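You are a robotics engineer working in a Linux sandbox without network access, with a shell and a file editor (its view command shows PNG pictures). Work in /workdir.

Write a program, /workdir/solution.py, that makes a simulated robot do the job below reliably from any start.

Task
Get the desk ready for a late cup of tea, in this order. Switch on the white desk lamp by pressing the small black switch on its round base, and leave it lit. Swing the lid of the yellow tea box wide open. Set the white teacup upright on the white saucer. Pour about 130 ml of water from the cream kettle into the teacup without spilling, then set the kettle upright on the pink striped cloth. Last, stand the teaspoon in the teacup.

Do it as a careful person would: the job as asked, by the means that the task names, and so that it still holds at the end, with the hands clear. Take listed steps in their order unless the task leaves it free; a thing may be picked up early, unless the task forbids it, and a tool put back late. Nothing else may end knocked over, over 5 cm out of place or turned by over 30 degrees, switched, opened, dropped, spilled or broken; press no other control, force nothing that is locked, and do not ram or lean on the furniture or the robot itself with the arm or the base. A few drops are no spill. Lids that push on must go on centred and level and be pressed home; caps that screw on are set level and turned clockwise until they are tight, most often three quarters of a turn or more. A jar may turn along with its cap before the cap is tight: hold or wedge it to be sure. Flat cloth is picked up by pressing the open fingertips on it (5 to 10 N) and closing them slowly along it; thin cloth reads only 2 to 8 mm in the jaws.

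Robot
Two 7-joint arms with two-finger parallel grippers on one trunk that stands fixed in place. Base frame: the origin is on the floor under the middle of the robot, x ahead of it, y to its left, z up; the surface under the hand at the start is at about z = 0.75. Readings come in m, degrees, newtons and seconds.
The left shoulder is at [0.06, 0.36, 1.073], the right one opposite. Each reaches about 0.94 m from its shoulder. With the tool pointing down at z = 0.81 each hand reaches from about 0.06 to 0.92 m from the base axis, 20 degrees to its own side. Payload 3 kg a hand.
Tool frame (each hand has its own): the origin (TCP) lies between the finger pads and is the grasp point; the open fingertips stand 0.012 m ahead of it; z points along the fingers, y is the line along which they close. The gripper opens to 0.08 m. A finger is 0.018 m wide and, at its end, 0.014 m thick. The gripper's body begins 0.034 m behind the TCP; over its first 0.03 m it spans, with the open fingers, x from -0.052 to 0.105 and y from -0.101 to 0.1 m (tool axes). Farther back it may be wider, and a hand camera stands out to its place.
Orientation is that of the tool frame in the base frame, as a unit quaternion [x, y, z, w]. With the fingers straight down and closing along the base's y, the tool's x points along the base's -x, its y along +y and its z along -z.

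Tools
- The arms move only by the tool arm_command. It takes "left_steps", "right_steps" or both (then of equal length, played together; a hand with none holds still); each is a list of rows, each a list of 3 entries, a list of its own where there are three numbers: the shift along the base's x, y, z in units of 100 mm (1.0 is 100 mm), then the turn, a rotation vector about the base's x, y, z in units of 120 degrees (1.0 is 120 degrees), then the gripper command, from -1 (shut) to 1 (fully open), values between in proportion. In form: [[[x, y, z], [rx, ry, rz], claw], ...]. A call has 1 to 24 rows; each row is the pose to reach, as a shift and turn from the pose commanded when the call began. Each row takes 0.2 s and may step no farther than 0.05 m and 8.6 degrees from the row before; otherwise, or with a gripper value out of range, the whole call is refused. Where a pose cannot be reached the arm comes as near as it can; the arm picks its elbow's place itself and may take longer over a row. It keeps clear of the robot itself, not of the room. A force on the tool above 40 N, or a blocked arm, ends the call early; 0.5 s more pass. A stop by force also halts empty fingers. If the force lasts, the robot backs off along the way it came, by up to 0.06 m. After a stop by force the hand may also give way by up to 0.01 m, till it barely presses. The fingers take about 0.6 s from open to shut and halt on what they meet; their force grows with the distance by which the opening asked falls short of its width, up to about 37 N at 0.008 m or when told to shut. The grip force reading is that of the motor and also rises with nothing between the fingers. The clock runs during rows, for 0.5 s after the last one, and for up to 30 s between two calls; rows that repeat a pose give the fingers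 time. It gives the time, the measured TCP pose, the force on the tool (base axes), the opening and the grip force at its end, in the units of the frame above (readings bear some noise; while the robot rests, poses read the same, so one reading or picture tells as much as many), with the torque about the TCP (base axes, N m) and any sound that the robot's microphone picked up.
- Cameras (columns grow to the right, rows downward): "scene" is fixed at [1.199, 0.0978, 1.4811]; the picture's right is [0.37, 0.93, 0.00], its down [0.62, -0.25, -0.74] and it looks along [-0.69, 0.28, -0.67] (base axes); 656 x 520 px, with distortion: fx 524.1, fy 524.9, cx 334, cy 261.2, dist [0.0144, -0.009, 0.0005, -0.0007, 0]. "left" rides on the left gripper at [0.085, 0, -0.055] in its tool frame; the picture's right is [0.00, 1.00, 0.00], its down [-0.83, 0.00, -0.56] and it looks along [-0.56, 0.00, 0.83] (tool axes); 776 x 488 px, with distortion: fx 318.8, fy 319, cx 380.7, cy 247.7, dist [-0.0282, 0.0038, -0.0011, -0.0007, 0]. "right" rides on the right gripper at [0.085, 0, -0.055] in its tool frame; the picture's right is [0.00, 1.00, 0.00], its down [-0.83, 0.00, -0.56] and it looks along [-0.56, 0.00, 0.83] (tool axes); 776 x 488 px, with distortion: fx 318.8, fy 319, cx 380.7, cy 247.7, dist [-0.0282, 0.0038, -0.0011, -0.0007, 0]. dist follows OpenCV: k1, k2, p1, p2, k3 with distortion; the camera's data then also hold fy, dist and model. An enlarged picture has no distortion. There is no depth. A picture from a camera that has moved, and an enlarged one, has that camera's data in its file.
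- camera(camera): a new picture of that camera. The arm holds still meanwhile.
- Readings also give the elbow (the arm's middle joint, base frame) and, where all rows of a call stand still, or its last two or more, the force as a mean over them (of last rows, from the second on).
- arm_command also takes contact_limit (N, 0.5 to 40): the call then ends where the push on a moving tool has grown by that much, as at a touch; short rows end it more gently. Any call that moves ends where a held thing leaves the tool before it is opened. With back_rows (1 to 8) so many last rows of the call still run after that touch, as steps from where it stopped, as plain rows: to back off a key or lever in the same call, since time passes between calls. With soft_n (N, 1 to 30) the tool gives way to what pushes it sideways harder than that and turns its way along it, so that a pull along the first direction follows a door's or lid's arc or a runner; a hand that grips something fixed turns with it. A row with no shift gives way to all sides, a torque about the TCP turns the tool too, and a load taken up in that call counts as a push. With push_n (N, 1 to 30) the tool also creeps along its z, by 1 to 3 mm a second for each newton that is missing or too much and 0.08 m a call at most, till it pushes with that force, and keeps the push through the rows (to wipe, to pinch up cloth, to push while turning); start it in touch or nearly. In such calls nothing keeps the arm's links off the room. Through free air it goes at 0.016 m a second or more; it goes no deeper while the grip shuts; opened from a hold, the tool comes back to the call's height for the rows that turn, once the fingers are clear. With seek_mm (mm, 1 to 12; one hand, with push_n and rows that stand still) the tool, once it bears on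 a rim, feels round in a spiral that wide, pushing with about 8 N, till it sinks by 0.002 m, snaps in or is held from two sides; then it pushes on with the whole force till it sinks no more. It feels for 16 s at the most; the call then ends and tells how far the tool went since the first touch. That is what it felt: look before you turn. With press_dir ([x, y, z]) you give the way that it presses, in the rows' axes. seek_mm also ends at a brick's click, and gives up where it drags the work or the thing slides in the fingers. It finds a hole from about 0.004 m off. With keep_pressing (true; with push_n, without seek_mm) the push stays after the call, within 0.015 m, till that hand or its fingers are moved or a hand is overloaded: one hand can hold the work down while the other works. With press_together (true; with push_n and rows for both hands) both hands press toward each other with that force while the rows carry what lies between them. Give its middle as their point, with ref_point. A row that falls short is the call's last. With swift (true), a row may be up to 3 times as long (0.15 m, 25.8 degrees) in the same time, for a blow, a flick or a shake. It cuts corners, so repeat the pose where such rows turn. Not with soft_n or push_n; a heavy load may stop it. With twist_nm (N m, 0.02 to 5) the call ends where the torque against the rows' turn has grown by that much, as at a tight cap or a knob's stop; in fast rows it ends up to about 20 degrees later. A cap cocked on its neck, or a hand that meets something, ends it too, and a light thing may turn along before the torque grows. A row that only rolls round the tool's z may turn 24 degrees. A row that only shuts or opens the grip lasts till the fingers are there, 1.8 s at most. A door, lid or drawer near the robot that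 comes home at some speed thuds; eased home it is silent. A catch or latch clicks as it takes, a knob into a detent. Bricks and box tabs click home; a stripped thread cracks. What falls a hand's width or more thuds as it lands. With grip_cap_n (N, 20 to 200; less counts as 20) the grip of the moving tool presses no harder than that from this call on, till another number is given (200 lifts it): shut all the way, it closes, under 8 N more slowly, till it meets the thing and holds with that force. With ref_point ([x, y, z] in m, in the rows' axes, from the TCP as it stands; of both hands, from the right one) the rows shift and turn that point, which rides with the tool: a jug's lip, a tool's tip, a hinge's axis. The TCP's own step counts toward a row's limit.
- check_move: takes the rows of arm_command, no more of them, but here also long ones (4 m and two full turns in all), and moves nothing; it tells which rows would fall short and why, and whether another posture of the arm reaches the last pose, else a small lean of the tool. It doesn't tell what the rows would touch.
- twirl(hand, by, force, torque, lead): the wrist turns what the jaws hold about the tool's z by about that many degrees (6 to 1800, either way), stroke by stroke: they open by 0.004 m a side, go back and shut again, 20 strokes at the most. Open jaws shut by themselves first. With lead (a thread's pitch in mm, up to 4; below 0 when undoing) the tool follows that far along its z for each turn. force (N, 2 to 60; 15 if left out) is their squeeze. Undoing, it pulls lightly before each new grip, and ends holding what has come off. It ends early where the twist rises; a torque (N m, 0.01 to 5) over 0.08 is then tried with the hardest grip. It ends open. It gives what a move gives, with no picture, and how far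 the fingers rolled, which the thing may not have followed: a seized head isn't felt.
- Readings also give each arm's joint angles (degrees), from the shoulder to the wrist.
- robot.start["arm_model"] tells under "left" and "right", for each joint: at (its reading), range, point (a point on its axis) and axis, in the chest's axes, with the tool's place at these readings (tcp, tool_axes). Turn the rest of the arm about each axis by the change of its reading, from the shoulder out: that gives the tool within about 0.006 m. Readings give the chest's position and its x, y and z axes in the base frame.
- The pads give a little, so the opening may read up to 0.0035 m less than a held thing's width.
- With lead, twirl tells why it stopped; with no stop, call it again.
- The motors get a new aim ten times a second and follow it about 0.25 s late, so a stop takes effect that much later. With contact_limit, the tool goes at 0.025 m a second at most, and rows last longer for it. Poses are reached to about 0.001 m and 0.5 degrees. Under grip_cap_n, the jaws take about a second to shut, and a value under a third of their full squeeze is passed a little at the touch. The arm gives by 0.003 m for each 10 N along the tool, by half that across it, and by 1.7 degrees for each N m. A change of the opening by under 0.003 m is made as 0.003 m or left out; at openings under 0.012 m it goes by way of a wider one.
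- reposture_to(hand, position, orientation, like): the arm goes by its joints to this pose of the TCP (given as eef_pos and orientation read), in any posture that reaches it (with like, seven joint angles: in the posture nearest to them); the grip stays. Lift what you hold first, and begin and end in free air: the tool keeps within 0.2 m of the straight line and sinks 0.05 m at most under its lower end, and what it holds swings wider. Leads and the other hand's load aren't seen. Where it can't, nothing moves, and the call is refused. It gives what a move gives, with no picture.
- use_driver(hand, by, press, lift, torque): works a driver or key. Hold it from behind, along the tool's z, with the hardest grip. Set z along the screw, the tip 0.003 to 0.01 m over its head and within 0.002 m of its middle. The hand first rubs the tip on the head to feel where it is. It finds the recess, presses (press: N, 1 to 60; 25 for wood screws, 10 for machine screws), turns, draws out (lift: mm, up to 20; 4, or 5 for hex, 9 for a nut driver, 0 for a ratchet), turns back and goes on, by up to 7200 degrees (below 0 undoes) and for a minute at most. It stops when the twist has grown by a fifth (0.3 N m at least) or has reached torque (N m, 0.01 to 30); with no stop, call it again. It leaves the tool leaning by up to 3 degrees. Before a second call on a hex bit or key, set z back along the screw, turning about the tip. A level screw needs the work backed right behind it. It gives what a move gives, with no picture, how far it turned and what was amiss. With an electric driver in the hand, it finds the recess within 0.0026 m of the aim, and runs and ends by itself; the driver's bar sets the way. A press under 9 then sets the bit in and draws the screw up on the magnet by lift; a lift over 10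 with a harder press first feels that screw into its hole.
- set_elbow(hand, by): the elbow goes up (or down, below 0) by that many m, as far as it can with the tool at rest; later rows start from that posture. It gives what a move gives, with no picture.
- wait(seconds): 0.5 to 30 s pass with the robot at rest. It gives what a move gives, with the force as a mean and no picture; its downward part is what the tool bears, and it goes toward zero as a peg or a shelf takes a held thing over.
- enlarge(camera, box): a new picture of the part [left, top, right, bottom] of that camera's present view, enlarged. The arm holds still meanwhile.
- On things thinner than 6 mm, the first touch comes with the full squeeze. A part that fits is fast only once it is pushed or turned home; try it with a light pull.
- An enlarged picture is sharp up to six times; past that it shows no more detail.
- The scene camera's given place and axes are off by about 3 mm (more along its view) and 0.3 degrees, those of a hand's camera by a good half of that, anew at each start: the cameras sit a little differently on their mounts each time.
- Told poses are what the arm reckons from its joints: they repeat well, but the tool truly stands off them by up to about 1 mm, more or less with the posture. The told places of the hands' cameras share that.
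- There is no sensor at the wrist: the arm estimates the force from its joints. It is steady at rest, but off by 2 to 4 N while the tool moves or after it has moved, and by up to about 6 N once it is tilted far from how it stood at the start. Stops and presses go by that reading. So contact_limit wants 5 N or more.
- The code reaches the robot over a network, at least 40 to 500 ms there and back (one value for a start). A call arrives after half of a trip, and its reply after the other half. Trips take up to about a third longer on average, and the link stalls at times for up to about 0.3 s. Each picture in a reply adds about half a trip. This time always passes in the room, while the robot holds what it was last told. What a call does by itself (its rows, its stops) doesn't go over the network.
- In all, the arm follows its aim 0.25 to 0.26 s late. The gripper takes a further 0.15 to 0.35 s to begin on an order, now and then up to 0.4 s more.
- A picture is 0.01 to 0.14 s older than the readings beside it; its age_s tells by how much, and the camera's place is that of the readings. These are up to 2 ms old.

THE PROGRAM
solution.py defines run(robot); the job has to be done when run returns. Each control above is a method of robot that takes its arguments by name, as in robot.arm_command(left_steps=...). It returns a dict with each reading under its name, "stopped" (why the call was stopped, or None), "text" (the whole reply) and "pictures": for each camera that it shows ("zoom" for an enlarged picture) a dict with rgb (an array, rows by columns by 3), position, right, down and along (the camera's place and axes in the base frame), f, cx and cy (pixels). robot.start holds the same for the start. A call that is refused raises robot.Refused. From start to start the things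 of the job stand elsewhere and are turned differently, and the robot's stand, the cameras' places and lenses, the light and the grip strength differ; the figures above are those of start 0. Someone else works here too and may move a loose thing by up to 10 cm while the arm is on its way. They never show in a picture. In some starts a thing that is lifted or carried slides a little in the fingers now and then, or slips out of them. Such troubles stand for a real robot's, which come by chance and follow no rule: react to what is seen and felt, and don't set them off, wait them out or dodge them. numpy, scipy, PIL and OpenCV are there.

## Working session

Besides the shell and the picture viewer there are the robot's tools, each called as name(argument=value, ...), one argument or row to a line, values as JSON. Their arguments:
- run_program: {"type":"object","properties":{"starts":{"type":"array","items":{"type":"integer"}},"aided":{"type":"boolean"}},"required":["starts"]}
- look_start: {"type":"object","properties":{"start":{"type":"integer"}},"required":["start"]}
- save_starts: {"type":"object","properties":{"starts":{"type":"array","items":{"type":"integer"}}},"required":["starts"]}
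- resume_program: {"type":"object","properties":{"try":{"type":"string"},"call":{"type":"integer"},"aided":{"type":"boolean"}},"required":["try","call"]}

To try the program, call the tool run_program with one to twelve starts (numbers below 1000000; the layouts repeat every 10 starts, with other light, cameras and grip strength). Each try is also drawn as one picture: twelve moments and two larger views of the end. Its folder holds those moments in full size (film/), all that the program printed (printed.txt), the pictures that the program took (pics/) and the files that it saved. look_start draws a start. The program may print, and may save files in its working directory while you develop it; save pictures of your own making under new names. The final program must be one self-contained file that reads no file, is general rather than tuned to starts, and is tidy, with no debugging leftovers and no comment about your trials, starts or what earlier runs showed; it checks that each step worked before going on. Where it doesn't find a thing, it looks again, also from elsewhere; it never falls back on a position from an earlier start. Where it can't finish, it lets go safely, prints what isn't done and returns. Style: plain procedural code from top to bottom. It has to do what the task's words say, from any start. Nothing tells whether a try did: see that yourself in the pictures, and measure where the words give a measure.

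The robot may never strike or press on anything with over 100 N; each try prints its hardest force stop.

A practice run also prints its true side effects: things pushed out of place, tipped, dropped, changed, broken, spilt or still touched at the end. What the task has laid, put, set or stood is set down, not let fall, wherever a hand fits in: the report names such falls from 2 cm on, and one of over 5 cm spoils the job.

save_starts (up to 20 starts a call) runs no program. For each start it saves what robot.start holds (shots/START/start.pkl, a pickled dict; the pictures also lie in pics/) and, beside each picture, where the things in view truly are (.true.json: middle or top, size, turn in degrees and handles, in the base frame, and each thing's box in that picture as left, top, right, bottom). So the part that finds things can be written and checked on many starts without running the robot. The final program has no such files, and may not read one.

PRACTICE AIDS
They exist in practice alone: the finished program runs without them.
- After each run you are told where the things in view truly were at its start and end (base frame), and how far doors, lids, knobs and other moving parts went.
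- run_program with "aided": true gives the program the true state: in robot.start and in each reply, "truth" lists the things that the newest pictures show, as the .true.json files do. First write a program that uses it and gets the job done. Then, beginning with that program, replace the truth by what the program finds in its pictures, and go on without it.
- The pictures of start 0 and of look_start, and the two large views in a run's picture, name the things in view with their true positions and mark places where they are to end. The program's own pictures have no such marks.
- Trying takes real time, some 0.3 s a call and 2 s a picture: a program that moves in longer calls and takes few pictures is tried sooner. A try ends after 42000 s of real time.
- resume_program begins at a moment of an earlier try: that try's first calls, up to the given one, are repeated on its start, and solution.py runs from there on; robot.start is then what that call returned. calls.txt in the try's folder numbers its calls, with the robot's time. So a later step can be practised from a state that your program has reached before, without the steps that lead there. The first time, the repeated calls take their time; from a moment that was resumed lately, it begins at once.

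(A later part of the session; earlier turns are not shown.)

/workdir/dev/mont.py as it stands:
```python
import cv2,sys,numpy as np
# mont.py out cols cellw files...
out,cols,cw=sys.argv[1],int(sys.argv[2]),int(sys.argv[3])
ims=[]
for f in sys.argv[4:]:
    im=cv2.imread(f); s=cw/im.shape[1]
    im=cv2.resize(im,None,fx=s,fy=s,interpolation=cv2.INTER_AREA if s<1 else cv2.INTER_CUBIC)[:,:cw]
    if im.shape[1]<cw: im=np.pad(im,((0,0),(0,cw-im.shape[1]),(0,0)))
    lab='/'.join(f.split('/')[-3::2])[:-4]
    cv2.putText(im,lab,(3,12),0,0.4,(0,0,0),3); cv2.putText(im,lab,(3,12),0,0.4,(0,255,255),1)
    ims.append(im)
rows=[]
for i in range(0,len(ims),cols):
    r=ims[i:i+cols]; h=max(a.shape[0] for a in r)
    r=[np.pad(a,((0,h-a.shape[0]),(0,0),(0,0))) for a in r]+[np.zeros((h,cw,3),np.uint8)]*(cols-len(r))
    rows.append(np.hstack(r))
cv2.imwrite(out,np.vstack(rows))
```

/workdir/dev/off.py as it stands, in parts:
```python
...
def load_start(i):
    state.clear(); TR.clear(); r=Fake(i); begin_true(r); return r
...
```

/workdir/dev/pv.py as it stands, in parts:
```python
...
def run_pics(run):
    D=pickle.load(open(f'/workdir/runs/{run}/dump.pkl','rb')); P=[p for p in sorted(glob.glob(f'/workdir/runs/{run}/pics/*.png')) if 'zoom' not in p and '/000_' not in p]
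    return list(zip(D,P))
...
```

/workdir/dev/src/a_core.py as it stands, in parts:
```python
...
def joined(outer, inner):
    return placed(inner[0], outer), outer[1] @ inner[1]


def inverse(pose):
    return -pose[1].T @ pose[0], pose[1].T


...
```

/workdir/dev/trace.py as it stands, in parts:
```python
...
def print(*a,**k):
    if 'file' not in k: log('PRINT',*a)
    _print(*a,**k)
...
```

```bash
cd /workdir; cat dev/src/n_steps.py dev/src/o_kettle.py
```

```text
# ---------------------------------------------------------------- the lamp

def plan_lamp():
    """Press with the shut fingers or, for more reach, with the lower finger of the open hand."""
    switch, plans = placed(SWITCH, state["things"]["lamp"]), []
    for opening, leans, rolls in ((0, (0, 15, 30, 42, 52), (0, 160, 180, 200)), (0.08, (45, 52, 60), (160, 175, 185, 200))):
        choices = []
        for lean, turn, roll in np.radians(list(product(leans, range(0, 360, 15), rolls))):
            fingers = heading(turn) * np.sin(lean) - UP * np.cos(lean)
            axes = spin(fingers, roll) @ tool_axes(fingers, heading(turn + np.pi / 2))
            low = -np.clip(axes[2, :2] / 0.3, -1, 1)
            corner = [0.007 * low[0], np.sign(low[1]) * 0.047 + 0.003 * low[1] if opening else 0.009 * low[1], 0.012]
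            aim = switch - axes @ corner, axes
            choices.append(dict(pose=raised(backed(aim, 0.06), 0.015), aim=aim, opening=opening, cost=0.35 * lean + opening))
        plans += extend(open_plans(choices, count=400, seeds=12, opening=opening, floor=0.03), "press",
                        lambda plan: [dict(way=[raised(plan["aim"], 0.01), raised(plan["aim"], -0.004)])],
                        touching=("lamp base",), floor=None, opening=opening)
    return best_plans(plans, 1)


def switch_on_lamp():
    find("lamp")
    if "darkness" not in state:
        note_darkness()
    plan, follow_thing = approach("lamp", plan_lamp)
    hand, aim = plan["hand"], follow_thing(plan["aim"])
    start = pose_of(hand)
    move(hand, raised(aim, 0.009), step=0.012)
    glide(hand, raised(aim, -0.018), step=0.0015, contact_limit=(14, 24, 32, 32)[state["attempt"]])
    move(hand, raised(aim, 0.012), start, step=0.012)
    go_home(hand)


# ---------------------------------------------------------------- the tea box

def lid_way(lean, side, push):
    """In the box's frame: tool poses that hook the lid's edge with the fingertips and swing it back."""
    axes = tool_axes([-np.sin(lean), 0, -np.cos(lean)], np.array([0, 1.0, 0]))
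    corner = axes @ [0.008, 0, 0.011]
    way = [(0.037, 0.039), (0.03 - push, 0.039), (0.03 - push, 0.048)]
    for angle in np.radians(np.arange(10, 115, 13)):
        radius = np.interp(angle, np.radians([0, 30, 60, 114]), [0.06, 0.055, 0.052, 0.045])
        way.append((HINGE[0] - push + radius * np.cos(angle - 0.03), HINGE[2] + radius * np.sin(angle - 0.03)))
    way += [(-0.03, 0.105), (0, 0.14)]
    return [(np.array([x, side, z]) - corner, axes) for x, z in way]


def plan_lid():
    choices = []
    for lean in np.radians([12, 20, 30, 40, 48]):
        for side in (0, -0.012, 0.012):
            way = [joined(state["things"]["box"], pose) for pose in lid_way(lean, side, 0.004)]
            choices.append(dict(pose=raised(backed(way[0], 0.03), 0.04), aim=way[1], swing=way, opening=0,
                                cost=abs(lean - 0.75) + 25 * abs(side)))
    return extend(open_plans(choices, seeds=40, opening=0, gone=("lid",)), "swing", lambda plan: [dict(way=plan["swing"])],
                  touching=("box",), gone=("lid",), floor=None, opening=0)


def open_tea_box():
    find("box")
    plan, follow_thing = approach("box", plan_lid, make_room(plan_lid, "cup", plan_cup_shift, 0.05))
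    hand, way = plan["hand"], [follow_thing(pose) for pose in plan["swing"]]
    state["lid open"] = True
    move(hand, way[0], step=0.008, contact_limit=10)
    glide(hand, way[1], step=0.002, contact_limit=6)
    move(hand, *way[2:-2], step=0.003, rest=2, contact_limit=15)
    move(hand, *way[-2:], step=0.01)
    state["lid angle"] = lid_angle(hand)
    go_home(hand)


# ---------------------------------------------------------------- the cup

def plan_cup_grasp():
    """Grips from above on the cup's wall, away from its handle."""
    grips = [dict(grip=(heading(turn) * 0.04 + UP * 0.044, tool_axes(-UP - 0.14 * heading(turn), side * heading(turn))),
                  cost=0.1 * max(0, np.cos(turn))) for turn, side in product(np.radians(range(60, 301, 20)), (1, -1))]
    return plan_grasp("cup", grips, ((0.078, 0), (0.037, 0)))


def plan_cup_shift(least):
    """Plans that set the cup a little farther from the tea box."""
    cup, goals = state["things"]["cup"], []
    for distance, turn in product((0.05, 0.09), np.radians([0, 40, -40, 80, -80])):
        goal = standing(cup[0] + distance * heading(bearing(cup[0] - state["things"]["box"][0]) + turn), yaw_of(cup))
        if desk_is_bare([point for point in placed(ring(0.04, 0, 10), goal) if np.linalg.norm(point - cup[0]) > 0.05]):
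            goals.append(goal)
    return plan_shift("cup", plan_cup_grasp(), goals, lambda pose, goal: [dict(stops=[raised(pose, 0.02), raised(goal, 0.02), goal])],
                      plan_lid, least)


def plan_cup_way(plans):
    """Add the way on to the saucer: low over the desk, straight or round what stands between."""
    goal = state["things"]["saucer"][0]

    def over(plan, cup):
        yaw, aside, found = yaw_of(cup), np.cross(UP, unit(goal - cup[0] + 1e-6)), []
        to_kettle = unit(state["things"].get("kettle", cup)[0] - goal + 1e-6)
        for height, detour, turn in product((0.04, 0.125), (0, -0.06, 0.06, -0.13, 0.13), (0, -0.7, 0.7, -1.5, 1.5)):
            stops = [standing(cup[0], yaw, height), standing((cup[0] + goal) / 2 + detour * aside, yaw + turn / 2, height),
                     standing(goal, yaw + turn, height), standing(goal, yaw + turn, 0.04)]
            crowding = max(0, heading(yaw + turn) @ to_kettle - 0.3)
            found.append(dict(stops=stops, cost=5 * height + abs(detour) + 0.1 * abs(turn) + 0.6 * crowding))
        return found

    plans = plan_carry(plans, "cup", "over", over, touching=("saucer",))
    plans = plan_carry(plans, "cup", "on", lambda plan, cup: [dict(stops=[raised(cup, WELL - 0.04)])], touching=("saucer",))
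    return plan_release(plans, "cup", touching=("saucer",))


def stands_on(name, under, distance):
    things = state["things"]
    return name in things and under in things and within(things[under][0], distance)(things[name][0])


def set_cup_on_saucer():
    find("cup", "saucer")
    hand = grasp("cup", lambda: plan_cup_way(plan_cup_grasp()))[0]["hand"]
    state["free spots"].append(state["things"]["cup"][0])
    carry(hand, raised(held_pose(hand), 0.015), step=0.005)
    check_hold(hand)
    for _ in range(6):
        survey("saucer")
        stops = best(plan_cup_way(plan_held(hand)), "carry the cup to the saucer")["over stops"]
        if (carry_watchfully(hand, stops, step=0.012, angle=0.06) and look_closely("saucer", hand)
                and within(stops[-1][0], 0.02)(state["things"]["saucer"][0])):
            break
    else:
        raise Failed("the cup could not be brought over the saucer")
    seat = standing(state["things"]["saucer"][0], yaw_of(held_pose(hand)), WELL)
    carry(hand, raised(seat, 0.02), raised(seat, 0.008), step=0.006)
    lower(hand, seat)
    let_go(hand)
    look_closely("saucer", hand)
    look_closely("cup", hand)
    go_home(hand)


# ---------------------------------------------------------------- the kettle

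# The fingers hold the full kettle only near its balance, so it is rocked on to its toe and
# carried tipped forward, well short of where it pours.
CARRY_TILT = np.radians(46)
CARRY_HEIGHT = 0.055
# The spout is held this high over the cup's foot and this far short of its middle.
SPOUT_HEIGHT = 0.071
SPOUT_BACK = 0.016


def kettle_grips():
    """Grips on the upright of the handle, from either side, closing in the handle's plane."""
    bar, grips = unit([-0.055, 0, 1]), []
    for side in (1, -1):
        for pitch, skew in np.radians([(0, 20), (0, 30), (15, 23), (30, 26)]):
            level = side * np.array([0, 1.0, 0]) * np.cos(skew) - np.cross([0, 1, 0], bar) * np.sin(skew)
            fingers = level * np.cos(pitch) - bar * np.sin(pitch)
            for camera_up in (1, -1) if pitch == 0 else (1,):
                axes = tool_axes(fingers, camera_up * np.cross(level, bar))
                grips.append(dict(grip=(np.array([0.125, 0, 0.14]) - 0.003 * fingers, axes),
                                  cost=0.3 * pitch + (skew - 0.35) + 0.15 * (camera_up < 0)))
    return grips


def carry_stops(kettle, goal, turn, rise):
    """The kettle's poses from where it hangs until its toe is at goal, turned, and arching by rise."""
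    toe, yaw = placed(TOE, kettle), yaw_of(kettle)
    return [tipped(TOE, toe + part * (goal - toe) + rise * min(1, 3 * part, 3 - 3 * part) * UP, yaw + part * turn, CARRY_TILT)
            for part in np.linspace(0, 1, 7)[1:]]


def pouring(yaw, tilt, clearance):
    """The kettle's pose with its spout over the cup, as low as the cup and the toe's clearance allow."""
    cup = state["things"]["cup"][0]
    over_toe = (spin([0, 1, 0], -tilt) @ (SPOUT - TOE))[2] + 0.008
    height = max(DESK + clearance + over_toe, cup[2] + SPOUT_HEIGHT)
    return tipped(SPOUT, np.r_[cup[:2], height] + SPOUT_BACK * heading(yaw), yaw, tilt)


def plan_kettle():
    return plan_lift(plan_grasp("kettle", kettle_grips(), ((0.1, 0.04), (0.06, 0), (0.03, 0))))


def plan_lift(plans):
    def options(plan, kettle):
        toe, yaw, found = placed(TOE, kettle), yaw_of(kettle), []
        for turn in np.radians([0, -25, 25, -50, 50]):
            stops = [tipped(TOE, toe, yaw + turn * np.clip(1.5 * part - 0.3, 0, 1), CARRY_TILT * part)
                     for part in np.linspace(0, 1, 7)[1:]]
            found.append(dict(stops=stops + [raised(stops[-1], CARRY_HEIGHT)], cost=0.4 * abs(turn)))
        return found

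    return (plan_rest if state["poured"] else plan_pour)(plan_carry(plans, "kettle", "lift", options, count=20))


def plan_pour(plans):
    def over(plan, kettle):
        found = []
        for turn in np.radians(np.arange(-200, 201, 20)):
            yaw = yaw_of(kettle) + turn
            goal = placed(TOE, pouring(yaw, CARRY_TILT, CARRY_HEIGHT))
            found += [dict(stops=carry_stops(kettle, goal, turn, rise), cost=0.05 * abs(turn) + 2 * rise) for rise in (0, 0.07)]
        return found

    def forward(plan, kettle):
        yaw = yaw_of(kettle)
        clearance = 0.014 if desk_is_bare(placed(ring(0.05, 0, 8, (0.17, 0)), standing(state["things"]["cup"][0], yaw))) else 0.044
        stops = [pouring(yaw, tilt, clearance) for tilt in np.radians([46, 55, 65, 75])]
        return [dict(stops=stops, clearance=clearance, cost=5 * clearance)]

    def back(plan, kettle):
        stops = [pouring(yaw_of(kettle), np.radians(84), plan["clearance"]), *plan["tip stops"][::-1], plan["over stops"][-1]]
        return [dict(stops=stops, cost=0.6 * screened(state["scene eye"], plan["hand"], plan["joints"][None], [kettle]))]

    plans = plan_carry(plans, "kettle", "over", over, count=100)
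    plans = plan_carry(plans, "kettle", "tip", forward, count=60, touching=("cup",))
    return plan_rest(plan_carry(plans, "kettle", "back", back, count=20, touching=("cup",)))


def plan_rest(plans):
    cloth = state["things"]["cloth"][0] + 0.005 * UP

    def over(plan, kettle):
        found = []
        for turn in np.radians(np.arange(-160, 161, 20)):
            goal = placed(TOE, standing(cloth, yaw_of(kettle) + turn, CARRY_HEIGHT))
            handle = cloth + 0.11 * heading(yaw_of(kettle) + turn)
            crowding = sum(max(0, 0.25 - np.linalg.norm(handle - state["things"][name][0])) for name in ("spoon", "cup")
                           if name in state["things"])
            found += [dict(stops=carry_stops(kettle, goal, turn, rise), cost=0.05 * abs(turn) + 2 * (rise + crowding))
                      for rise in (0, 0.07)]
        return found

    def landing(plan, kettle):
        toe = np.r_[placed(TOE, kettle)[:2], cloth[2]]
        return [dict(stops=[tipped(TOE, toe, yaw_of(kettle), tilt) for tilt in np.linspace(CARRY_TILT, 0, 6)])]

    plans = plan_carry(plan_carry(plans, "kettle", "rest", over, count=100), "kettle", "land", landing)
    return plan_release(plans, "kettle")


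def plan_kettle_turn(least):
    """Plans that turn the kettle where it stands, by the top of its handle."""
    kettle, grips = state["things"]["kettle"], []
    for lean, roll, side in product(np.radians([0, 15, 30]), np.radians([0, -22, 22]), (1, -1)):
        axes = spin([1, 0, 0], roll) @ tool_axes([-np.sin(lean), 0, -np.cos(lean)], np.array([0, side, 0.0]))
        grips.append(dict(grip=(np.array([0.088, 0, 0.181]) - 0.002 * axes[:, 2], axes), cost=0.2 * lean + 0.4 * abs(roll)))
    goals = [standing(kettle[0], yaw_of(kettle) + turn) for turn in np.radians([35, -35, 65, -65, 95, -95, 125, -125, 160, -160])]

    def ways(pose, goal):
        turn = wrap(yaw_of(goal) - yaw_of(pose))
        return [dict(stops=[standing(goal[0], yaw_of(pose) + part * turn) for part in np.linspace(0, 1, 13)[1:]])]

    return plan_shift("kettle", plan_grasp("kettle", grips, ((0.07, 0), (0.03, 0))), goals, ways, plan_kettle, least)


def lift_kettle():
    plan, follow_thing = grasp("kettle", plan_kettle, make_room(plan_kettle, "kettle", plan_kettle_turn, 0.45))
    state["free spots"].append(state["things"]["kettle"][0])
    carry(plan["hand"], *[follow_thing(stop) for stop in plan["lift stops"]], step=0.012, angle=0.045, rest=2)
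    check_hold(plan["hand"])
    return plan["hand"]


def bring_kettle(hand, name, planner, leg):
    """Carry the kettle to the cup or the cloth. Gives the plan by which it got there."""
    for _ in range(6):
        survey(name)
        plan, place = best(planner(plan_held(hand)), f"bring the kettle to the {name}"), state["things"][name][0]
        if carry_watchfully(hand, plan[leg + " stops"], step=0.014, angle=0.06, rest=2):
            survey()
            if within(place, 0.015)(state["things"][name][0]):
                return plan
    raise Failed(f"the kettle could not be brought to the {name}")


def fill_cup(hand):
    plan = bring_kettle(hand, "cup", plan_pour, "over")
    if not stands_on("cup", "saucer", 0.02):
        raise Failed("the cup no longer stands on the saucer")
    pour(hand, plan, *post_watcher(hand, plan))
    carry(hand, *plan["back stops"][-2:], step=0.01, angle=0.05)
    go_home(other_hand(hand))
    check_hold(hand)


def set_kettle_on_cloth(hand):
    landing = bring_kettle(hand, "cloth", plan_rest, "rest")["land stops"]
    carry(hand, raised(landing[0], 0.012), step=0.008, angle=0.03)
    lower(hand, landing[0], spare=0.012)
    toe, yaw = placed(TOE, held_pose(hand)), yaw_of(landing[0])
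    carry(hand, *[tipped(TOE, toe, yaw, tilt) for tilt in np.linspace(CARRY_TILT, 0.05, 8)[1:]], step=0.012, angle=0.045)
    carry(hand, tipped(TOE, toe, yaw, 0), angle=0.015, rest=2)
    let_go(hand)
    look_closely("kettle", hand)
    go_home(hand)


def pour_and_rest():
    find("kettle", *(() if state["poured"] else ("cup", "cloth")))
    hand = lift_kettle()
    if not state["poured"]:
        fill_cup(hand)
    set_kettle_on_cloth(hand)
```

```bash
cd /workdir; cat dev/src/p_pour.py dev/src/q_spoon.py dev/src/z_main.py; cat dev/trace.py dev/dry.py dev/calib2.py dev/exp.sh dev/build.sh dev/lg.sh
```

```text
# ---------------------------------------------------------------- pouring

WATER = 130
# The inside of the cup: heights over its foot, and radii.
INSIDE = np.array([(4, 16), (7, 22), (10, 26.5), (20, 33.2), (30, 37), (45, 39.2), (62, 40.5)]) / 1000
HEIGHTS = np.arange(0.004, 0.06, 0.0005)


def millilitres(level):
    heights = np.linspace(INSIDE[0, 0], level, 60)
    return 1e6 * np.pi * np.mean(np.interp(heights, *INSIDE.T) ** 2) * (level - heights[0])


def far_wall(eye, cup):
    """Points, by height and direction, on the cup's inside across from the eye, and which of them show over the rim."""
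    across = np.array([heading(bearing(cup - eye) + turn) for turn in np.linspace(-1.2, 1.2, 30)])
    wall = cup + HEIGHTS[:, None, None] * UP + np.interp(HEIGHTS, *INSIDE.T)[:, None, None] * across
    rays = eye - wall
    at_rim = wall + rays * ((cup[2] + INSIDE[-1, 0] - wall[..., 2]) / rays[..., 2])[..., None]
    return wall, within(cup, 0.039)(at_rim) | (HEIGHTS > 0.05)[:, None]


def screened(eye, hand, track, kettles):
    """How much of the cup's far wall the arm in these postures and the kettle in these poses hide from the eye."""
    centres, radii = arm_balls(hand, track, load=np.zeros((0, 4)))
    balls = np.column_stack([centres.reshape(-1, 3), np.tile(radii, len(track))])
    wall = far_wall(eye, state["things"]["cup"][0])[0][45::16, ::2].reshape(-1, 3)
    return 1 - unhidden(eye, wall, balls, [(SHAPES["kettle"], pose) for pose in kettles], but=("cup", "kettle")).mean()


def frame_cup(camera):
    """The part of the camera's picture that shows the cup, or None if the cup is not to be seen under the spout."""
    cup = state["things"]["cup"]
    view = look(camera)
    corners = pixels(view, placed(np.vstack([ring(0.06, height, 12) for height in (0, 0.08)]), cup))
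    box = [int(side) for side in (*np.maximum(corners.min(axis=0), 0), *np.minimum(corners.max(axis=0), view["size"]))]
    try:
        return box if within(cup[0], 0.014)(watch_cup(camera, box, cup)[0][0]) else None
    except (Failed, state["robot"].Refused):
        return None


def post_watcher(hand, plan):
    """Find a camera that sees into the cup past the pouring kettle: the scene's, or else the free hand's.

    Gives the camera and the part of its picture that is to be watched.
    """
    free, cup = other_hand(hand), state["things"]["cup"][0]
    track = follow(hand, posture(hand)[None], [[pose_of(hand), *plan["tip"], plan["back"][0]]])[0][0, ::-3]
    centres, radii = arm_balls(hand, track)

    def hidden(eye):
        return screened(eye, hand, track[:3], [plan["tip stops"][-2], plan["back stops"][0]])

    def cost(eye):
        return 2 * hidden(eye) + np.linalg.norm(eye - cup) + abs(unit(eye - cup)[2] - 0.75)

    box = frame_cup("scene") if hidden(state["scene eye"]) < 0.25 else None
    if box:
        return "scene", box
    eyes = [cup + distance * (np.cos(rise) * heading(turn) + np.sin(rise) * UP)
            for distance, rise, turn in product((0.3, 0.42, 0.54, 0.66), np.radians([40, 52, 63]), np.radians(range(0, 360, 20)))]
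    eyes = [eye for eye in eyes if np.linalg.norm(eye - state[free]["points"][0]) < 0.85 and hidden(eye) < 0.35]
    tried = []
    for post in lookouts(free, sorted(eyes, key=cost)[:60], cup + 0.04 * UP, cost)[:30] if eyes else ():
        own_centres, own_radii = arm_balls(free, post["first"][None])
        if (len(tried) < 4 and ball_gap(own_centres, own_radii, centres, radii).min() > 0.03
                and not any(within(place, 0.1)(post["pose"][0]) for place in tried)):
            tried.append(post["pose"][0])
            if find_route(free, post["first"]):
                travel(free, post["first"])
                box = frame_cup(free)
                if box:
                    return free, box
    go_home(free)
    box = frame_cup("scene") if hidden(state["scene eye"]) < 0.6 else None
    if not box:
        raise Failed("no camera sees into the cup")
    return "scene", box


def watch_cup(camera, box, cup):
    """Where an enlarged picture shows the cup, and how much water. The wall looks bluer below the water line."""
    view = view_of(state["robot"].enlarge(camera=camera, box=box)["pictures"]["zoom"], camera)
    for shift in (0.001, 0.004, 0.008, 0.012):
        sighting = settled([view], "cup", cup, shift, 0.03)
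        if sighting["match"] > 0.5:
            break
    else:
        raise Failed("the cup is not to be seen under the spout")
    cup = sighting["poses"][0]
    wall, shown = far_wall(view["eye"], cup[0])
    shown &= in_sight(view, wall.reshape(-1, 3), but=("cup",)).reshape(shown.shape)
    warm = cv2.remap(view["tones"], pixels(view, wall).astype(np.float32), None, cv2.INTER_LINEAR) @ [0, 1, -1]
    shown = shown[6:] & shown[:-6]
    steps = (np.clip(warm[6:] - warm[:-6], -0.15, 0.15) * shown).sum(axis=1) / np.maximum(shown.sum(axis=1), 8)
    if steps.max() < 0.035:
        return cup, 0.0
    weights = np.maximum(steps - 0.4 * steps.max(), 0) * (np.abs(np.arange(len(steps)) - steps.argmax()) < 12)
    return cup, millilitres(np.average(HEIGHTS[3:-3], weights=weights))


def tip_kettle(hand, axes, clearance, rest=0):
    """Turn the tool to these axes, and keep the spout over the cup however the kettle now sits in the fingers."""
    kettle = joined((np.zeros(3), axes), inverse(state[hand]["grip"]))
    wanted = pouring(yaw_of(kettle), np.arctan2(kettle[1][2, 0], kettle[1][2, 2]), clearance)
    move(hand, (placed(SPOUT, wanted) - placed(SPOUT, kettle), axes), step=0.025, angle=0.11, rest=rest)


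def pour(hand, plan, camera, box):
    """Tip the kettle little by little while the camera watches the water rise, then top up if need be."""
    yaw, clearance, grip, cup = yaw_of(plan["over stops"][-1]), plan["clearance"], state[hand]["grip"], state["things"]["cup"]
    cup, amount = watch_cup(camera, box, cup)

    def tip(degrees, rest=0):
        tip_kettle(hand, pouring(yaw, np.radians(degrees), clearance)[1] @ grip[1], clearance, rest)

    tilt = 50.0
    for _ in range(3):
        if amount > WATER - 12:
            break
        times, amounts = [], []
        try:
            while True:
                tip(tilt)
                times.append(state["readings"]["clock"])
                cup, seen = watch_cup(camera, box, cup)
                amount = seen or amount
                amounts.append(amount)
                period = np.median(np.diff(times)) if len(times) > 1 else 2
                flow = max(0, np.polyfit(np.subtract(times, times[0])[-3:], amounts[-3:], 1)[0]) if len(times) > 2 else 0
                lacking = WATER - amount - flow * 0.7 * period
                if lacking < 2 + flow * period / 2:
                    break
                if len(times) % 4 == 2 and lacking > 40:
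                    check_hold(hand)
                if not amount:
                    tilt += np.interp(tilt, [58, 66], [3, 1])
                elif seen:
                    tilt += np.clip(0.13 * (np.clip(lacking / 4, 4.5, 12) - flow), 0, 1)
                if tilt > 92 or len(times) > 70:
                    raise Failed("too little water comes out of the kettle")
        finally:
            tip(max(tilt - 12, 46), rest=6)
        cup, seen = watch_cup(camera, box, cup)
        amount = seen or amount
    if amount < WATER - 20:
        raise Failed(f"the cup holds {amount:.0f} ml only")
    state["poured"] = amount


# ---------------------------------------------------------------- the spoon

def plan_spoon_grasp(kinds):
    """Grips from above on the spoon's handle. Fingers that stand askew turn the spoon as they close.

    A kind is a side (1 has the camera over the handle, -1 over the bowl) and the fingers' lean towards the bowl.
    """
    grips, spot = [], np.array([-0.024, 0, 0])
    for skew in np.radians([0, 20, -20, 36, -36]):
        nudge = spot - spin(UP, skew) @ spot, spin(UP, skew)
        if skew and not desk_is_bare(placed(ring(0.015, 0, 8, (0.055, 0)), joined(state["things"]["spoon"], nudge))):
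            continue
        for side, lean in kinds:
            lean = np.radians(lean)
            axes = tool_axes([np.sin(lean), 0, -np.cos(lean)], np.array([0, side, 0.0]))
            place = spot + (0.001 + 0.009 * abs(np.sin(lean))) * UP - 0.012 * axes[:, 2]
            grips.append(dict(grip=(place, axes), nudge=nudge, cost=0.5 * abs(lean - 0.2) + 1.2 * abs(skew)))
    return plan_grasp("spoon", grips, ((0.07, 0), (0.02, 0)))


def spoon_in_cup(yaw, pitch, height=0.0):
    """The spoon's pose with its tip on the cup's floor and its handle raised by pitch."""
    return tipped(SPOON_TIP, state["things"]["cup"][0] + (0.009 + height) * UP + 0.006 * heading(yaw), yaw, -pitch)


def plan_spoon():
    return plan_spoon_way(plan_spoon_grasp([(1, 0), (1, 12), (1, 22), (-1, 22), (-1, 30)]))


def plan_spoon_way(plans):
    def over(plan, spoon):
        tip, yaw, found = placed(SPOON_TIP, spoon), yaw_of(spoon), []
        for turn, height in product(np.radians(range(-180, 181, 20)), (0.1, 0.17)):
            above = spoon_in_cup(yaw + turn, np.radians(58), 0.08)
            goal = placed(SPOON_TIP, above)
            stops = [tipped(SPOON_TIP, np.r_[(tip + part * (goal - tip))[:2], DESK + height], yaw + part * turn, -part * np.radians(58))
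                     for part in np.linspace(0, 1, 5)]
            found.append(dict(stops=stops + [above], cost=0.05 * abs(turn) + 2 * height))
        return found

    def into(plan, spoon):
        return [dict(stops=[spoon_in_cup(yaw_of(spoon), np.radians(pitch)) for pitch in (58, 54)])]

    plans = plan_carry(plan_carry(plans, "spoon", "over", over), "spoon", "into", into, touching=("cup", "saucer"))
    return plan_release(plans, "spoon", touching=("cup",))


def plan_spoon_shift(least):
    """Plans that lay the spoon where the kettle or the cup stood."""
    def ways(spoon, goal):
        middle = (spoon[0] + goal[0]) / 2
        aside, yaw = np.cross(UP, unit(goal[0] - spoon[0] + 1e-6)), yaw_of(spoon) + wrap(yaw_of(goal) - yaw_of(spoon)) / 2
        return [dict(stops=[raised(spoon, height), standing(middle + detour * aside, yaw, height), raised(goal, height), goal], cost=height)
                for height, detour in ((0.09, 0), (0.09, 0.12), (0.09, -0.12), (0.25, 0))]

    goals = [standing(spot, yaw_of(state["things"]["spoon"]) + turn)
             for turn in np.radians([0, 45, -45, 90, -90, 135, -135, 179]) for spot in state["free spots"][::-1]]
    grasps = plan_spoon_grasp([(side, side * lean) for side in (1, -1) for lean in (-30, -15, 0, 12, 22)])
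    return plan_shift("spoon", grasps, goals, ways, plan_spoon, least)


def stand_spoon_in_cup():
    find("spoon", "cup")
    hand = grasp("spoon", plan_spoon, make_room(plan_spoon, "spoon", plan_spoon_shift, 0.25))[0]["hand"]
    carry(hand, raised(held_pose(hand), 0.015), step=0.005)
    check_hold(hand)
    for _ in range(4):
        survey("cup")
        stops, cup = best(plan_spoon_way(plan_held(hand)), "bring the spoon to the cup")["over stops"], state["things"]["cup"][0]
        carry_watchfully(hand, stops, step=0.015, angle=0.08)
        survey()
        if within(cup, 0.015)(state["things"]["cup"][0]):
            break
    else:
        raise Failed("the cup was never where it had been seen")
    yaw = yaw_of(stops[-1])
    carry(hand, *[spoon_in_cup(yaw, np.radians(58), height) for height in (0.08, 0.012)], step=0.008)
    carry(hand, spoon_in_cup(yaw, np.radians(54)), step=0.003, angle=0.02, rest=2)
    let_go(hand)
    state["spoon stands"] = spoon_stands(hand)
    go_home(hand)


# ---------------------------------------------------------------- the job

# Each step: what it is to bring about, how that is checked, and how it is done.
STEPS = [
    ("switch on the lamp", lambda: "darkness" in state and lamp_is_lit(), switch_on_lamp),
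    ("open the tea box", lambda: state["lid angle"] > np.radians(90), open_tea_box),
    ("set the cup on the saucer", lambda: stands_on("cup", "saucer", 0.02 if state["poured"] else 0.01), set_cup_on_saucer),
    ("pour the water", lambda: state["poured"], pour_and_rest),
    ("set the kettle on the cloth", lambda: stands_on("kettle", "cloth", 0.035), pour_and_rest),
    ("stand the spoon in the cup", lambda: state["spoon stands"], stand_spoon_in_cup)]
ATTEMPTS = 4


def begin(robot):
    """Learn the arms and cameras, take the hands out of the way and find the things."""
    state.update({"robot": robot, "random": np.random.default_rng(0), "doubt": 0, "things": {}, "exact": {},
                  "misses": {name: [] for name in THINGS}, "free spots": [], "lid open": False, "lid angle": 0, "poured": 0,
                  "spoon stands": False, "scene eyes": [], "scene eye": np.array(robot.start["pictures"]["scene"]["position"])})
    learn_arms(note(robot.start))
    for hand in HANDS:
        learn_mount(view_of(robot.start["pictures"][hand], hand))
    take_stock([view_of(picture, camera) for camera, picture in robot.start["pictures"].items()])
    clear_hands()
    state["things"].clear()
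    survey()
    for name in THINGS:
        try:
            if name not in state["things"]:
                seek(name)
        except Failed as trouble:
            print(f"Trouble while looking for the {name}: {trouble}.")
            clear_hands()


def clear_hands():
    """Put down what is held and take both hands out of the way, the free one first."""
    for hand in sorted(HANDS, key=lambda hand: bool(state[hand]["holds"])):
        try:
            withdraw(hand)
        except (Failed, state["robot"].Refused) as trouble:
            print(f"The {hand} hand could not be taken clear: {trouble}.")


def run(robot):
    begin(robot)
    attempts = {words: 0 for words, _, _ in STEPS}
    while True:
        undone = [(words, work) for words, is_done, work in STEPS if not is_done()]
        if not undone or attempts[undone[0][0]] == ATTEMPTS:
            break
        words, work = undone[0]
        state.update(attempt=attempts[words], doubt=0.15 * attempts[words])
        attempts[words] += 1
        try:
            work()
        except (Failed, robot.Refused) as trouble:
            print(f"Trouble while trying to {words}: {trouble}.")
            clear_hands()
        survey()
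    if undone:
        print("Not done: " + "; ".join(words for words, _ in undone) + ".")
    else:
        print(f"The desk is ready; the cup holds about {state['poured']:.0f} ml.")
# ---- dev only: logging against the truth
import pickle,sys,os
T0=time.time(); DUMP=[]
def log(*a):
    with open('log.txt','a') as f: print('[%.0f/%.0f]'%(state['readings']['clock'],time.time()-T0),*a,file=f)
FULL={'cup':'teacup','kettle':'kettle','spoon':'teaspoon'}
def snapshot(cam,tag):
    DUMP.append(dict(cam=cam,tag=tag,truth=dict(TR),lid=state['lid open'],things=dict(state['things']),
        arms={h:dict(q=posture(h),pose=pose_of(h),width=float(reading(h,'width')),holds=state[h]['holds'],grip=state[h].get('grip'),mount=state[h]['mount']) for h in HANDS}))
    pickle.dump(DUMP,open('dump.pkl','wb'))
def look(camera):
    r=note(state['robot'].camera(camera=camera)); f=sys._getframe(1)
    snapshot(camera,(f.f_back if f.f_code.co_name[0]=='<' else f).f_code.co_name+' '+str(f.f_locals.get('name','')))
    return view_of(r['pictures'][camera],camera)
def off(name):
    T=true_things()
    if name not in T or name not in state['things']: return np.zeros(3)
    p,t=state['things'][name],T[name]
    return np.r_[1000*(p[0]-t[0])[:2],np.degrees(wrap(yaw_of(p)-yaw_of(t)))*(name not in('saucer','cloth'))].round().astype(int)
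def wrapped(name,after=None,before=None):
    f=globals()[name]
    def g(*a,**k):
        if before: before(*a,**k)
        r=f(*a,**k)
        if after: after(r,*a,**k)
        return r
    globals()[name]=g
LAST={}
wrapped('likeliest',lambda r,name,s: LAST.update(r))
def _loc(r,views,name,thorough):
    e=off(name)
    if (thorough and not r) or np.hypot(*e[:2])>10 or abs(e[2])>20: log('   locate',name,'thorough' if thorough else '',r,e,'m %.2f s %.2f'%(LAST.get('match',0),LAST.get('seen',0)))
wrapped('locate',_loc)
wrapped('look_closely',lambda r,name,hand: log('  close',name,'' if r else 'MISS',off(name),'m %.2f s %.2f'%(LAST['match'],LAST['seen'])))
def _load(r,hand):
    n=state[hand]['holds']; p=held_pose(hand); t=TR.get(FULL[n])
    if t:
        e=np.r_[1000*(placed({'cup':[0.013,0,0.031],'kettle':[0.031,0,0.098],'spoon':[0,0,0.007]}[n],p)-t['centre']),np.degrees(np.arccos(p[1][2,2].clip(-1,1)))-t['tilt']].round().astype(int)
        if n!='spoon' and (not r or abs(e).max()>4): log('  load',n,'' if r else 'SLIPPED',e,'w %.4f'%reading(hand,'width'))
wrapped('check_hold',_load)
wrapped('seek',lambda r,name: log('  SEEK',name,r))
wrapped('best',lambda p,plans,what: log('  plan',what,p['hand'],'ease %.2f cost %.2f'%(p['ease'],p['cost']),*(['nudge %.0f'%np.degrees(yaw_of(p['nudge']))] if 'nudge' in p else []),*(['clear',p['clearance']] if 'clearance' in p else [])))
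wrapped('lid_angle',lambda r,hand: log('  lid %.0f'%np.degrees(r),TR.get('tea box lid',{}).get('now')))
wrapped('spoon_stands',lambda r,hand: log('  spoon stands',r,TR.get('teaspoon',{}).get('tilt')))
wrapped('post_watcher',lambda r,hand,plan: log('  watcher',r[0],'dist %.2f el %.0f'%tuple(f(d) for d in [(placed(CAMERA_PLACE,pose_of(r[0])) if r[0] in HANDS else state['scene eye'])-state['things']['cup'][0]] for f in (np.linalg.norm,lambda d:np.degrees(np.arcsin(unit(d)[2])))),'cup',off('cup'),'scene shift',(1000*(np.array(state['scene eyes'] or [state['scene eye']])-state['scene eye']))[:,:2].round().astype(int).tolist()))
wrapped('frame_cup',lambda r,camera: r or log('  NO FRAME',camera))
wrapped('grasp',lambda r,name,*a: log('  grasped',name,'w %.4f'%reading(r[0]['hand'],'width')))
def _play(s,hand,poses,**o):
    extra=[l for l in state['readings']['text'].split('\n') if not l.startswith(('left_','right_','chest','clock','stops so','hardest')) and 'joints allow' not in l]
    if extra: log('     ',sys._getframe(3).f_code.co_name,[e[:46] for e in extra],'F',reading(hand,'force'),'off',(1000*(pose_of(hand)[0]-poses[-1][0])).round(),*([np.degrees(posture(hand)).round()] if 'blocked' in str(s) else []))
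wrapped('play',_play)
_print=print
def print(*a,**k):
    if 'file' not in k: log('PRINT',*a)
    _print(*a,**k)
def _step(words,work):
    def g(): log(words.upper()); work()
    return g
STEPS=[(w,d,_step(w,f)) for w,d,f in STEPS]
WATCH=[]; TILT=[0]
wrapped('tip_kettle',lambda r,hand,axes,clearance,rest=0: TILT.__setitem__(0,np.degrees(np.arccos(held_pose(hand)[1][2,2]))))
def _watch(r,camera,box,cup):
    WATCH.append(dict(t=state['readings']['clock'],tilt=TILT[0],true_tilt=TR['kettle'].get('tilt'),ml=r[1],cup=r[0],camera=camera,truth={k:TR[k] for k in ('kettle','teacup')})); pickle.dump(WATCH,open('watch.pkl','wb'))
wrapped('watch_cup',_watch)
def _poured(r,*a): log('  POUR',' '.join('%.0f:%.1f/%.0f'%(w['t']-WATCH[0]['t'],w['tilt'],w['ml']) for w in WATCH))
wrapped('pour',_poured)
_run=run
def run(robot):
    _run(robot)
    try:
        c=true_things()['cup']; v=look('scene'); q=pixels(v,placed(np.vstack([ring(0.11,h,12) for h in (0,0.06)]),c))
        robot.enlarge(camera='scene',box=[int(x) for x in (*q.min(0),*q.max(0))])
        q=pixels(v,placed(np.vstack([ring(0.06,h,12) for h in (0,0.08)]),c)); log('FINAL ml %.0f'%watch_cup('scene',[int(x) for x in (*q.min(0),*q.max(0))],c)[1])
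    except Exception as e: log('final look failed',e)
def pour(hand,plan,camera,box):
    yaw,clearance,grip,cup=yaw_of(plan["over stops"][-1]),plan["clearance"],state[hand]["grip"],state["things"]["cup"]
    for t in (50,55):
        tip_kettle(hand,pouring(yaw,np.radians(t),clearance)[1]@grip[1],clearance)
        c,a=watch_cup(camera,box,cup); log('  dry',a,(1000*(c[0]-true_things()['cup'][0])).round())
    state['poured']=130
_pour=pour; _begin=begin
def begin(robot):
    global SPOUT_BACK
    _begin(robot); k=TR['kettle']; state['calib']=abs(k['yaw'])<3
    SPOUT_BACK=0.016 if state['calib'] else 0.008 if k['yaw'] and abs(k['yaw'])>100 else 0.024
    log('variant',state['calib'],SPOUT_BACK)
def pour(hand,plan,camera,box):
    if not state['calib']: return _pour(hand,plan,camera,box)
    yaw,clearance,grip,cup=yaw_of(plan["over stops"][-1]),plan["clearance"],state[hand]["grip"],state["things"]["cup"]
    tip=lambda t,rest=0: tip_kettle(hand,pouring(yaw,np.radians(t),clearance)[1]@grip[1],clearance,rest)
    t=50; a=0
    try:
        while not a and t<85:
            t+=np.interp(t,[58,66],[4,1]); tip(t,1); cup,a=watch_cup(camera,box,cup)
            if t in (54,58): check_hold(hand)
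        while a<125 and t<90:
            t+=2.2 if a<90 else 1.4; tip(t,1); rows=[]
            for k in range(6):
                r=note(state['robot'].wait(seconds=0.5)); cup,s=watch_cup(camera,box,cup); a=s or a; rows.append('%.1f:%.3f/%.1f'%(r['clock'],r[hand+'_force'][2],s))
                if a>150: break
            log('  HOLD %.1f'%t,' '.join(rows))
    finally: tip(t-12,6)
    cup,a=watch_cup(camera,box,cup); state['poured']=a; log('  calib end',a)
#!/bin/bash
# exp.sh extra.py.. : solution.py = sources + dev logging + extras
cd /workdir; cat dev/src/[a-z]_*.py dev/truth.py dev/trace.py "$@" > solution.py; python3 -m py_compile solution.py
#!/bin/bash
cd /workdir; cat dev/src/[a-z]_*.py > solution.py; python3 -m py_compile solution.py
#!/bin/bash
# lg.sh run [from-regex] [n]: compact log
sed -n "/${2:-.}/,\$p" /workdir/runs/$1/log.txt | sed 's/stopped in row/stop/; s/ hand): the force on.*'"'"'\]/)]/; s/\/[0-9]*\]/]/; s/  */ /g; s/\[ /[/g' | cut -c1-${W:-170} | head -${3:-400}
```

```bash
cd /workdir; bash dev/lg.sh 032_start40 "POUR THE" 24; ls runs/032_start40 runs/032_start40/film; grep -n "" runs/032_start40/calls.txt | awk -F: '{print}' | sed -n '1,3p'; awk '{print}' runs/032_start40/calls.txt | grep -E " (20[5-9]|21[0-9]|22[0-9])\.[0-9]" | cut -c1-220; cat runs/032_start40/printed.txt | tail -20 | cut -c1-250
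```

```text
[185] POUR THE WATER
[185] plan get at the kettle left ease 1.00 cost 1.28 clear 0.044
[203] close kettle [1 -3 0] m 0.85 s 0.90
[206] close kettle [1 -3 0] m 0.98 s 0.77
[209] close kettle [2 -2 0] m 0.89 s 0.65
[214] grasped kettle w 0.0230
[221] PRINT Trouble while trying to pour the water: the kettle slipped out of the fingers.
[233] locate kettle False [152 -394 30] m 0.00 s 1.36
[233] locate box True [-7 -9 0] m 1.58 s 1.38
[233] POUR THE WATER
[233] locate kettle thorough False [152 -394 30] m 0.00 s 1.36
[246] locate kettle thorough False [152 -394 30] m 0.03 s 0.96
[256] locate kettle thorough False [152 -394 30] m 0.00 s 0.96
[263] locate kettle thorough False [152 -394 30] m 0.12 s 0.96
[274] locate kettle thorough False [152 -394 30] m 0.02 s 0.83
[274] SEEK kettle False
[274] plan get at the kettle left ease 0.96 cost 1.52 clear 0.014
[289] close kettle MISS [152 -394 30] m 0.00 s 0.96
[295] locate kettle False [152 -394 30] m 0.00 s 1.36
[295] locate box True [-7 -9 0] m 1.57 s 1.38
[295] locate kettle thorough False [152 -394 30] m -0.00 s 1.44
[307] locate kettle thorough False [152 -394 30] m 0.00 s 0.82
[320] locate kettle thorough False [152 -394 30] m 0.12 s 0.77
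[327] locate kettle thorough False [152 -394 30] m 0.12 s 0.87
runs/032_start40:
calls.txt
dump.pkl
film
film.png
log.txt
pics
printed.txt
solution.py
watch.pkl

runs/032_start40/film:
00_0s.png
01_65s.png
02_121s.png
03_233s.png
04_330s.png
05_470s.png
06_612s.png
07_741s.png
08_872s.png
09_1069s.png
10_1270s.png
11_1317s.png
1:1 12.8 s reposture_to
2:2 15.1 s reposture_to
3:3 17.9 s reposture_to
85 206.0 s arm_command
86 206.3 s camera
87 208.8 s arm_command
88 209.0 s camera
89 212.1 s arm_command
90 214.2 s arm_command
91 219.9 s arm_command
92 220.8 s arm_command
93 223.1 s arm_command
94 225.8 s arm_command
95 228.2 s reposture_to
Trouble while trying to pour the water: the kettle slipped out of the fingers.
Trouble while trying to pour the water: the kettle was never where it had been seen.
Trouble while trying to pour the water: the kettle was never where it had been seen.
Trouble while trying to pour the water: the kettle was never where it had been seen.
Not done: pour the water; set the kettle on the cloth; stand the spoon in the cup.
```

```bash
cd /workdir; cat dev/pv.py dev/ls.py dev/truth.py; python3 dev/ls.py 032_start40 "look_closely kettle" "look_at_load kettle" | head
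```

```text
exec(open('/workdir/dev/off.py').read())
from grid import load
import time
def run_pics(run):
    D=pickle.load(open(f'/workdir/runs/{run}/dump.pkl','rb')); P=[p for p in sorted(glob.glob(f'/workdir/runs/{run}/pics/*.png')) if 'zoom' not in p and '/000_' not in p]
    return list(zip(D,P))
RUNS=['027_start2']+['028_start%d'%i for i in (10,11,13,14,15,16,17,18,19)]+['029_start%d'%i for i in range(20,30)]
def enter(d):
    """set the state to that of a dump entry; gives the true things"""
    R=dict(state['readings'])
    for h in HANDS:
        a=d['arms'][h]; R[h+'_joint angles']=np.degrees(a['q']); R[h+'_eef_pos']=a['pose'][0]; R[h+'_orientation']=Rotation.from_matrix(a['pose'][1]).as_quat(); R[h+'_width']=a['width']
        state[h].update(holds=a['holds'],grip=a['grip'],opening=a['width'])
    state['readings']=R; T=true_things(d['truth']); state['things']=dict(T)
    SHAPES['box']=box_shape(np.radians(d['truth']['tea box lid']['now'])); state['lid open']=d['lid']
    return T
def draw(im,view,name,pose,s=1,col=(0,0,255),count=900,probes=False):
    p,c,sh=expected(view,name,pose,count)
    for q,k in zip((pixels(view,placed(p,pose))+0.5)*s-0.5,c):
        if k<DIRECTIONS: cv2.circle(im,tuple(np.round(q*8).astype(int)),5,col,-1,cv2.LINE_AA,3)
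        elif probes: cv2.circle(im,tuple(np.round(q).astype(int)),0,(0,255,0),-1)
def crop(pic,view,items,size=380,pad=1.25,label=''):
    s=3; im=cv2.resize(pic['rgb'][:,:,::-1],None,fx=s,fy=s,interpolation=cv2.INTER_CUBIC); name,pose=items[0][:2]
    q=pixels(view,placed(outline(name,placed(view['eye'],inverse(pose)))[0],pose)); q=np.clip(q,0,view['size'])
    c=(q.min(0)+q.max(0))/2; r=max((q.max(0)-q.min(0)).max()/2*pad,20); k=size/(2*r)
    M=np.array([[k,0,size/2-k*c[0]],[0,k,size/2-k*c[1]]]); im=cv2.warpAffine(pic['rgb'][:,:,::-1].copy(),M,(size,size),flags=cv2.INTER_CUBIC)
    for it,col in zip(items,((0,0,255),(0,255,0),(255,0,0))):
        p,ch,sh=expected(view,it[0],it[1],500)
        for x in pixels(view,placed(p[ch<DIRECTIONS],it[1]))*k+M[:,2]: cv2.circle(im,tuple(np.round(x*8).astype(int).tolist()),4,col,-1,cv2.LINE_AA,3)
    cv2.putText(im,label,(3,12),0,0.4,(0,0,0),3); cv2.putText(im,label,(3,12),0,0.4,(0,255,255),1)
    return im
def sheet(ims,cols,out='view/a.png'):
    ims=ims+[np.zeros_like(ims[0])]*(-len(ims)%cols); cv2.imwrite('/workdir/'+out,np.vstack([np.hstack(ims[i:i+cols]) for i in range(0,len(ims),cols)]))
def err(p,t): return np.r_[1000*(p[0]-t[0])[:2],np.degrees(wrap(yaw_of(p)-yaw_of(t)))]
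import pickle,sys,glob
run=sys.argv[1]; D=pickle.load(open(f'/workdir/runs/{run}/dump.pkl','rb')); P=[p for p in sorted(glob.glob(f'/workdir/runs/{run}/pics/*.png')) if 'zoom' not in p and '/000_' not in p]
print(' | '.join('%d %s %s'%(i,p.split('/')[-1][:-4],d['tag']) for i,(d,p) in enumerate(zip(D,P)) if len(sys.argv)<3 or any(w in d['tag'] for w in sys.argv[2:])))


# ---- dev only
import time
TR={}
_note=note
def note(reply):
    for t in reply.get('truth',[]) or []: TR[t['name']]=t
    return _note(reply)
def true_things(T=None):
    T=T or TR; out={}
    def f(n,name,off):
        if n in T:
            a=np.radians(T[n]['yaw']); out[name]=standing((np.array(T[n]['centre'])-off*heading(a))[:2],a,T[n]['foot_top_z'][0]-DESK)
    f('kettle','kettle',0.031); f('teacup','cup',0.013); f('saucer','saucer',0); f('teaspoon','spoon',0)
    if 'dish cloth' in T:
        c=np.array(T['dish cloth']['corners']); out['cloth']=standing(c.mean(axis=0)[:2],bearing(c[1]-c[0]))
    l=T.get('tea box lid')
    if l:
        fr=-unit(np.cross(l['axis'],UP)); a=bearing(fr); out['box']=standing((np.array(l['pivot'])+0.030*fr)[:2],a)
        if 'tea box' in T:
            b=np.radians(T['tea box']['yaw']); a=b+np.round((a-b)/(np.pi/2))*np.pi/2
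            out['box']=standing(np.array(T['tea box']['centre'][:2]),a)
    if 'desk lamp switch' in T and l:
        if 'lampyaw' not in state: state['lampyaw']=np.round(a/(np.pi/4))*(np.pi/4)-np.radians(55)
        ya=state['lampyaw']; sw=np.array(T['desk lamp switch']['centre'])
        out['lamp']=standing((sw-0.055*heading(ya+np.radians(58)))[:2],ya)
    return out
def begin_true(robot):
    state.update({'robot':robot,'random':np.random.default_rng(0),'things':{},'lid open':False,'free spots':[],'poured':0,'doubt':0,'attempt':0,'scene eyes':[],'exact':{},'misses':{n:[] for n in THINGS},'views':[]}); note(robot.start)
    learn_arms(robot.start); state['things'].update(true_things())
    for h in HANDS: state[h]['opening']=float(reading(h,'width'))
    state['scene eye']=np.array((robot.start['pictures'] if 'scene' in robot.start.get('pictures',{}) else robot.camera(camera='scene')['pictures'])['scene']['position'])
31 104_left look_closely kettle | 32 106_left look_closely kettle | 33 109_left look_closely kettle | 41 147_left look_closely kettle | 49 173_left look_closely kettle | 57 201_left look_closely kettle | 65 226_left look_closely kettle | 73 255_left look_closely kettle | 88 303_left look_closely kettle | 96 329_left look_closely kettle | 104 357_left look_closely kettle | 112 383_left look_closely kettle | 120 411_left look_closely kettle | 135 458_left look_closely kettle | 143 488_left look_closely kettle | 151 519_right look_closely kettle | 159 541_left look_closely kettle | 167 568_left look_closely kettle
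```

```bash
cd /workdir; ls runs/032_start40/pics | sed -n '28,44p'; python3 dev/mont.py view/a.png 3 600 runs/032_start40/pics/104_left.png runs/032_start40/pics/109_left.png runs/032_start40/film/02_121s.png runs/032_start40/film/03_233s.png; cat > /tmp/t.py <<'E'
exec(open('/workdir/dev/pv.py').read())
load_start(40)
L=run_pics('032_start40')
for i in (33,34):
    d,p=L[i]; print(p); 
    for k in ('kettle',): print(d['truth'][k])
    print(d['arms']['left']['pose'], np.degrees(d['arms']['left']['q']).round())
    g=joined(inverse(d['things']['kettle']),d['arms']['left']['pose']); print(g)
E
python3 /tmp/t.py
```

```text
042_left.png
048_left.json
048_left.png
057_left.json
057_left.png
060_scene.json
060_scene.png
061_left.json
061_left.png
062_right.json
062_right.png
067_left.json
067_left.png
069_left.json
069_left.png
074_left.json
074_left.png
/workdir/runs/032_start40/pics/109_left.png
{'name': 'kettle', 'centre': [0.373, 0.168, 0.848], 'size': [0.219, 0.156, 0.196], 'yaw': 121.0, 'tilt': 0, 'foot_top_z': [0.75, 0.946], 'handles': [[0.325, 0.248, 0.863]]}
(array([0.344, 0.271, 0.899]), array([[-0.124, -0.806, -0.578],
       [-0.252,  0.589, -0.768],
       [ 0.96 ,  0.051, -0.276]])) [-51.  18.  40. 145.  34.  84.  25.]
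(array([ 0.137, -0.029,  0.149]), array([[-0.152,  0.92 , -0.36 ],
       [ 0.236,  0.388,  0.891],
       [ 0.96 ,  0.051, -0.276]]))
/workdir/runs/032_start40/pics/121_scene.png
{'name': 'kettle', 'centre': [0.248, 0.543, 0.099], 'size': [0.219, 0.156, 0.196], 'yaw': 88.0, 'tilt': 2, 'foot_top_z': [-0.002, 0.201], 'handles': [[0.25, 0.637, 0.112]]}
(array([0.223, 0.6  , 1.265]), array([[-0.755,  0.634,  0.166],
       [ 0.62 ,  0.773, -0.131],
       [-0.212,  0.004, -0.977]])) [-26. -51. -22. 130.  -5.  96. -80.]
(array([ 0.504, -0.095,  0.515]), array([[ 0.923,  0.331, -0.199],
       [ 0.323, -0.944, -0.074],
       [-0.212,  0.004, -0.977]]))
```

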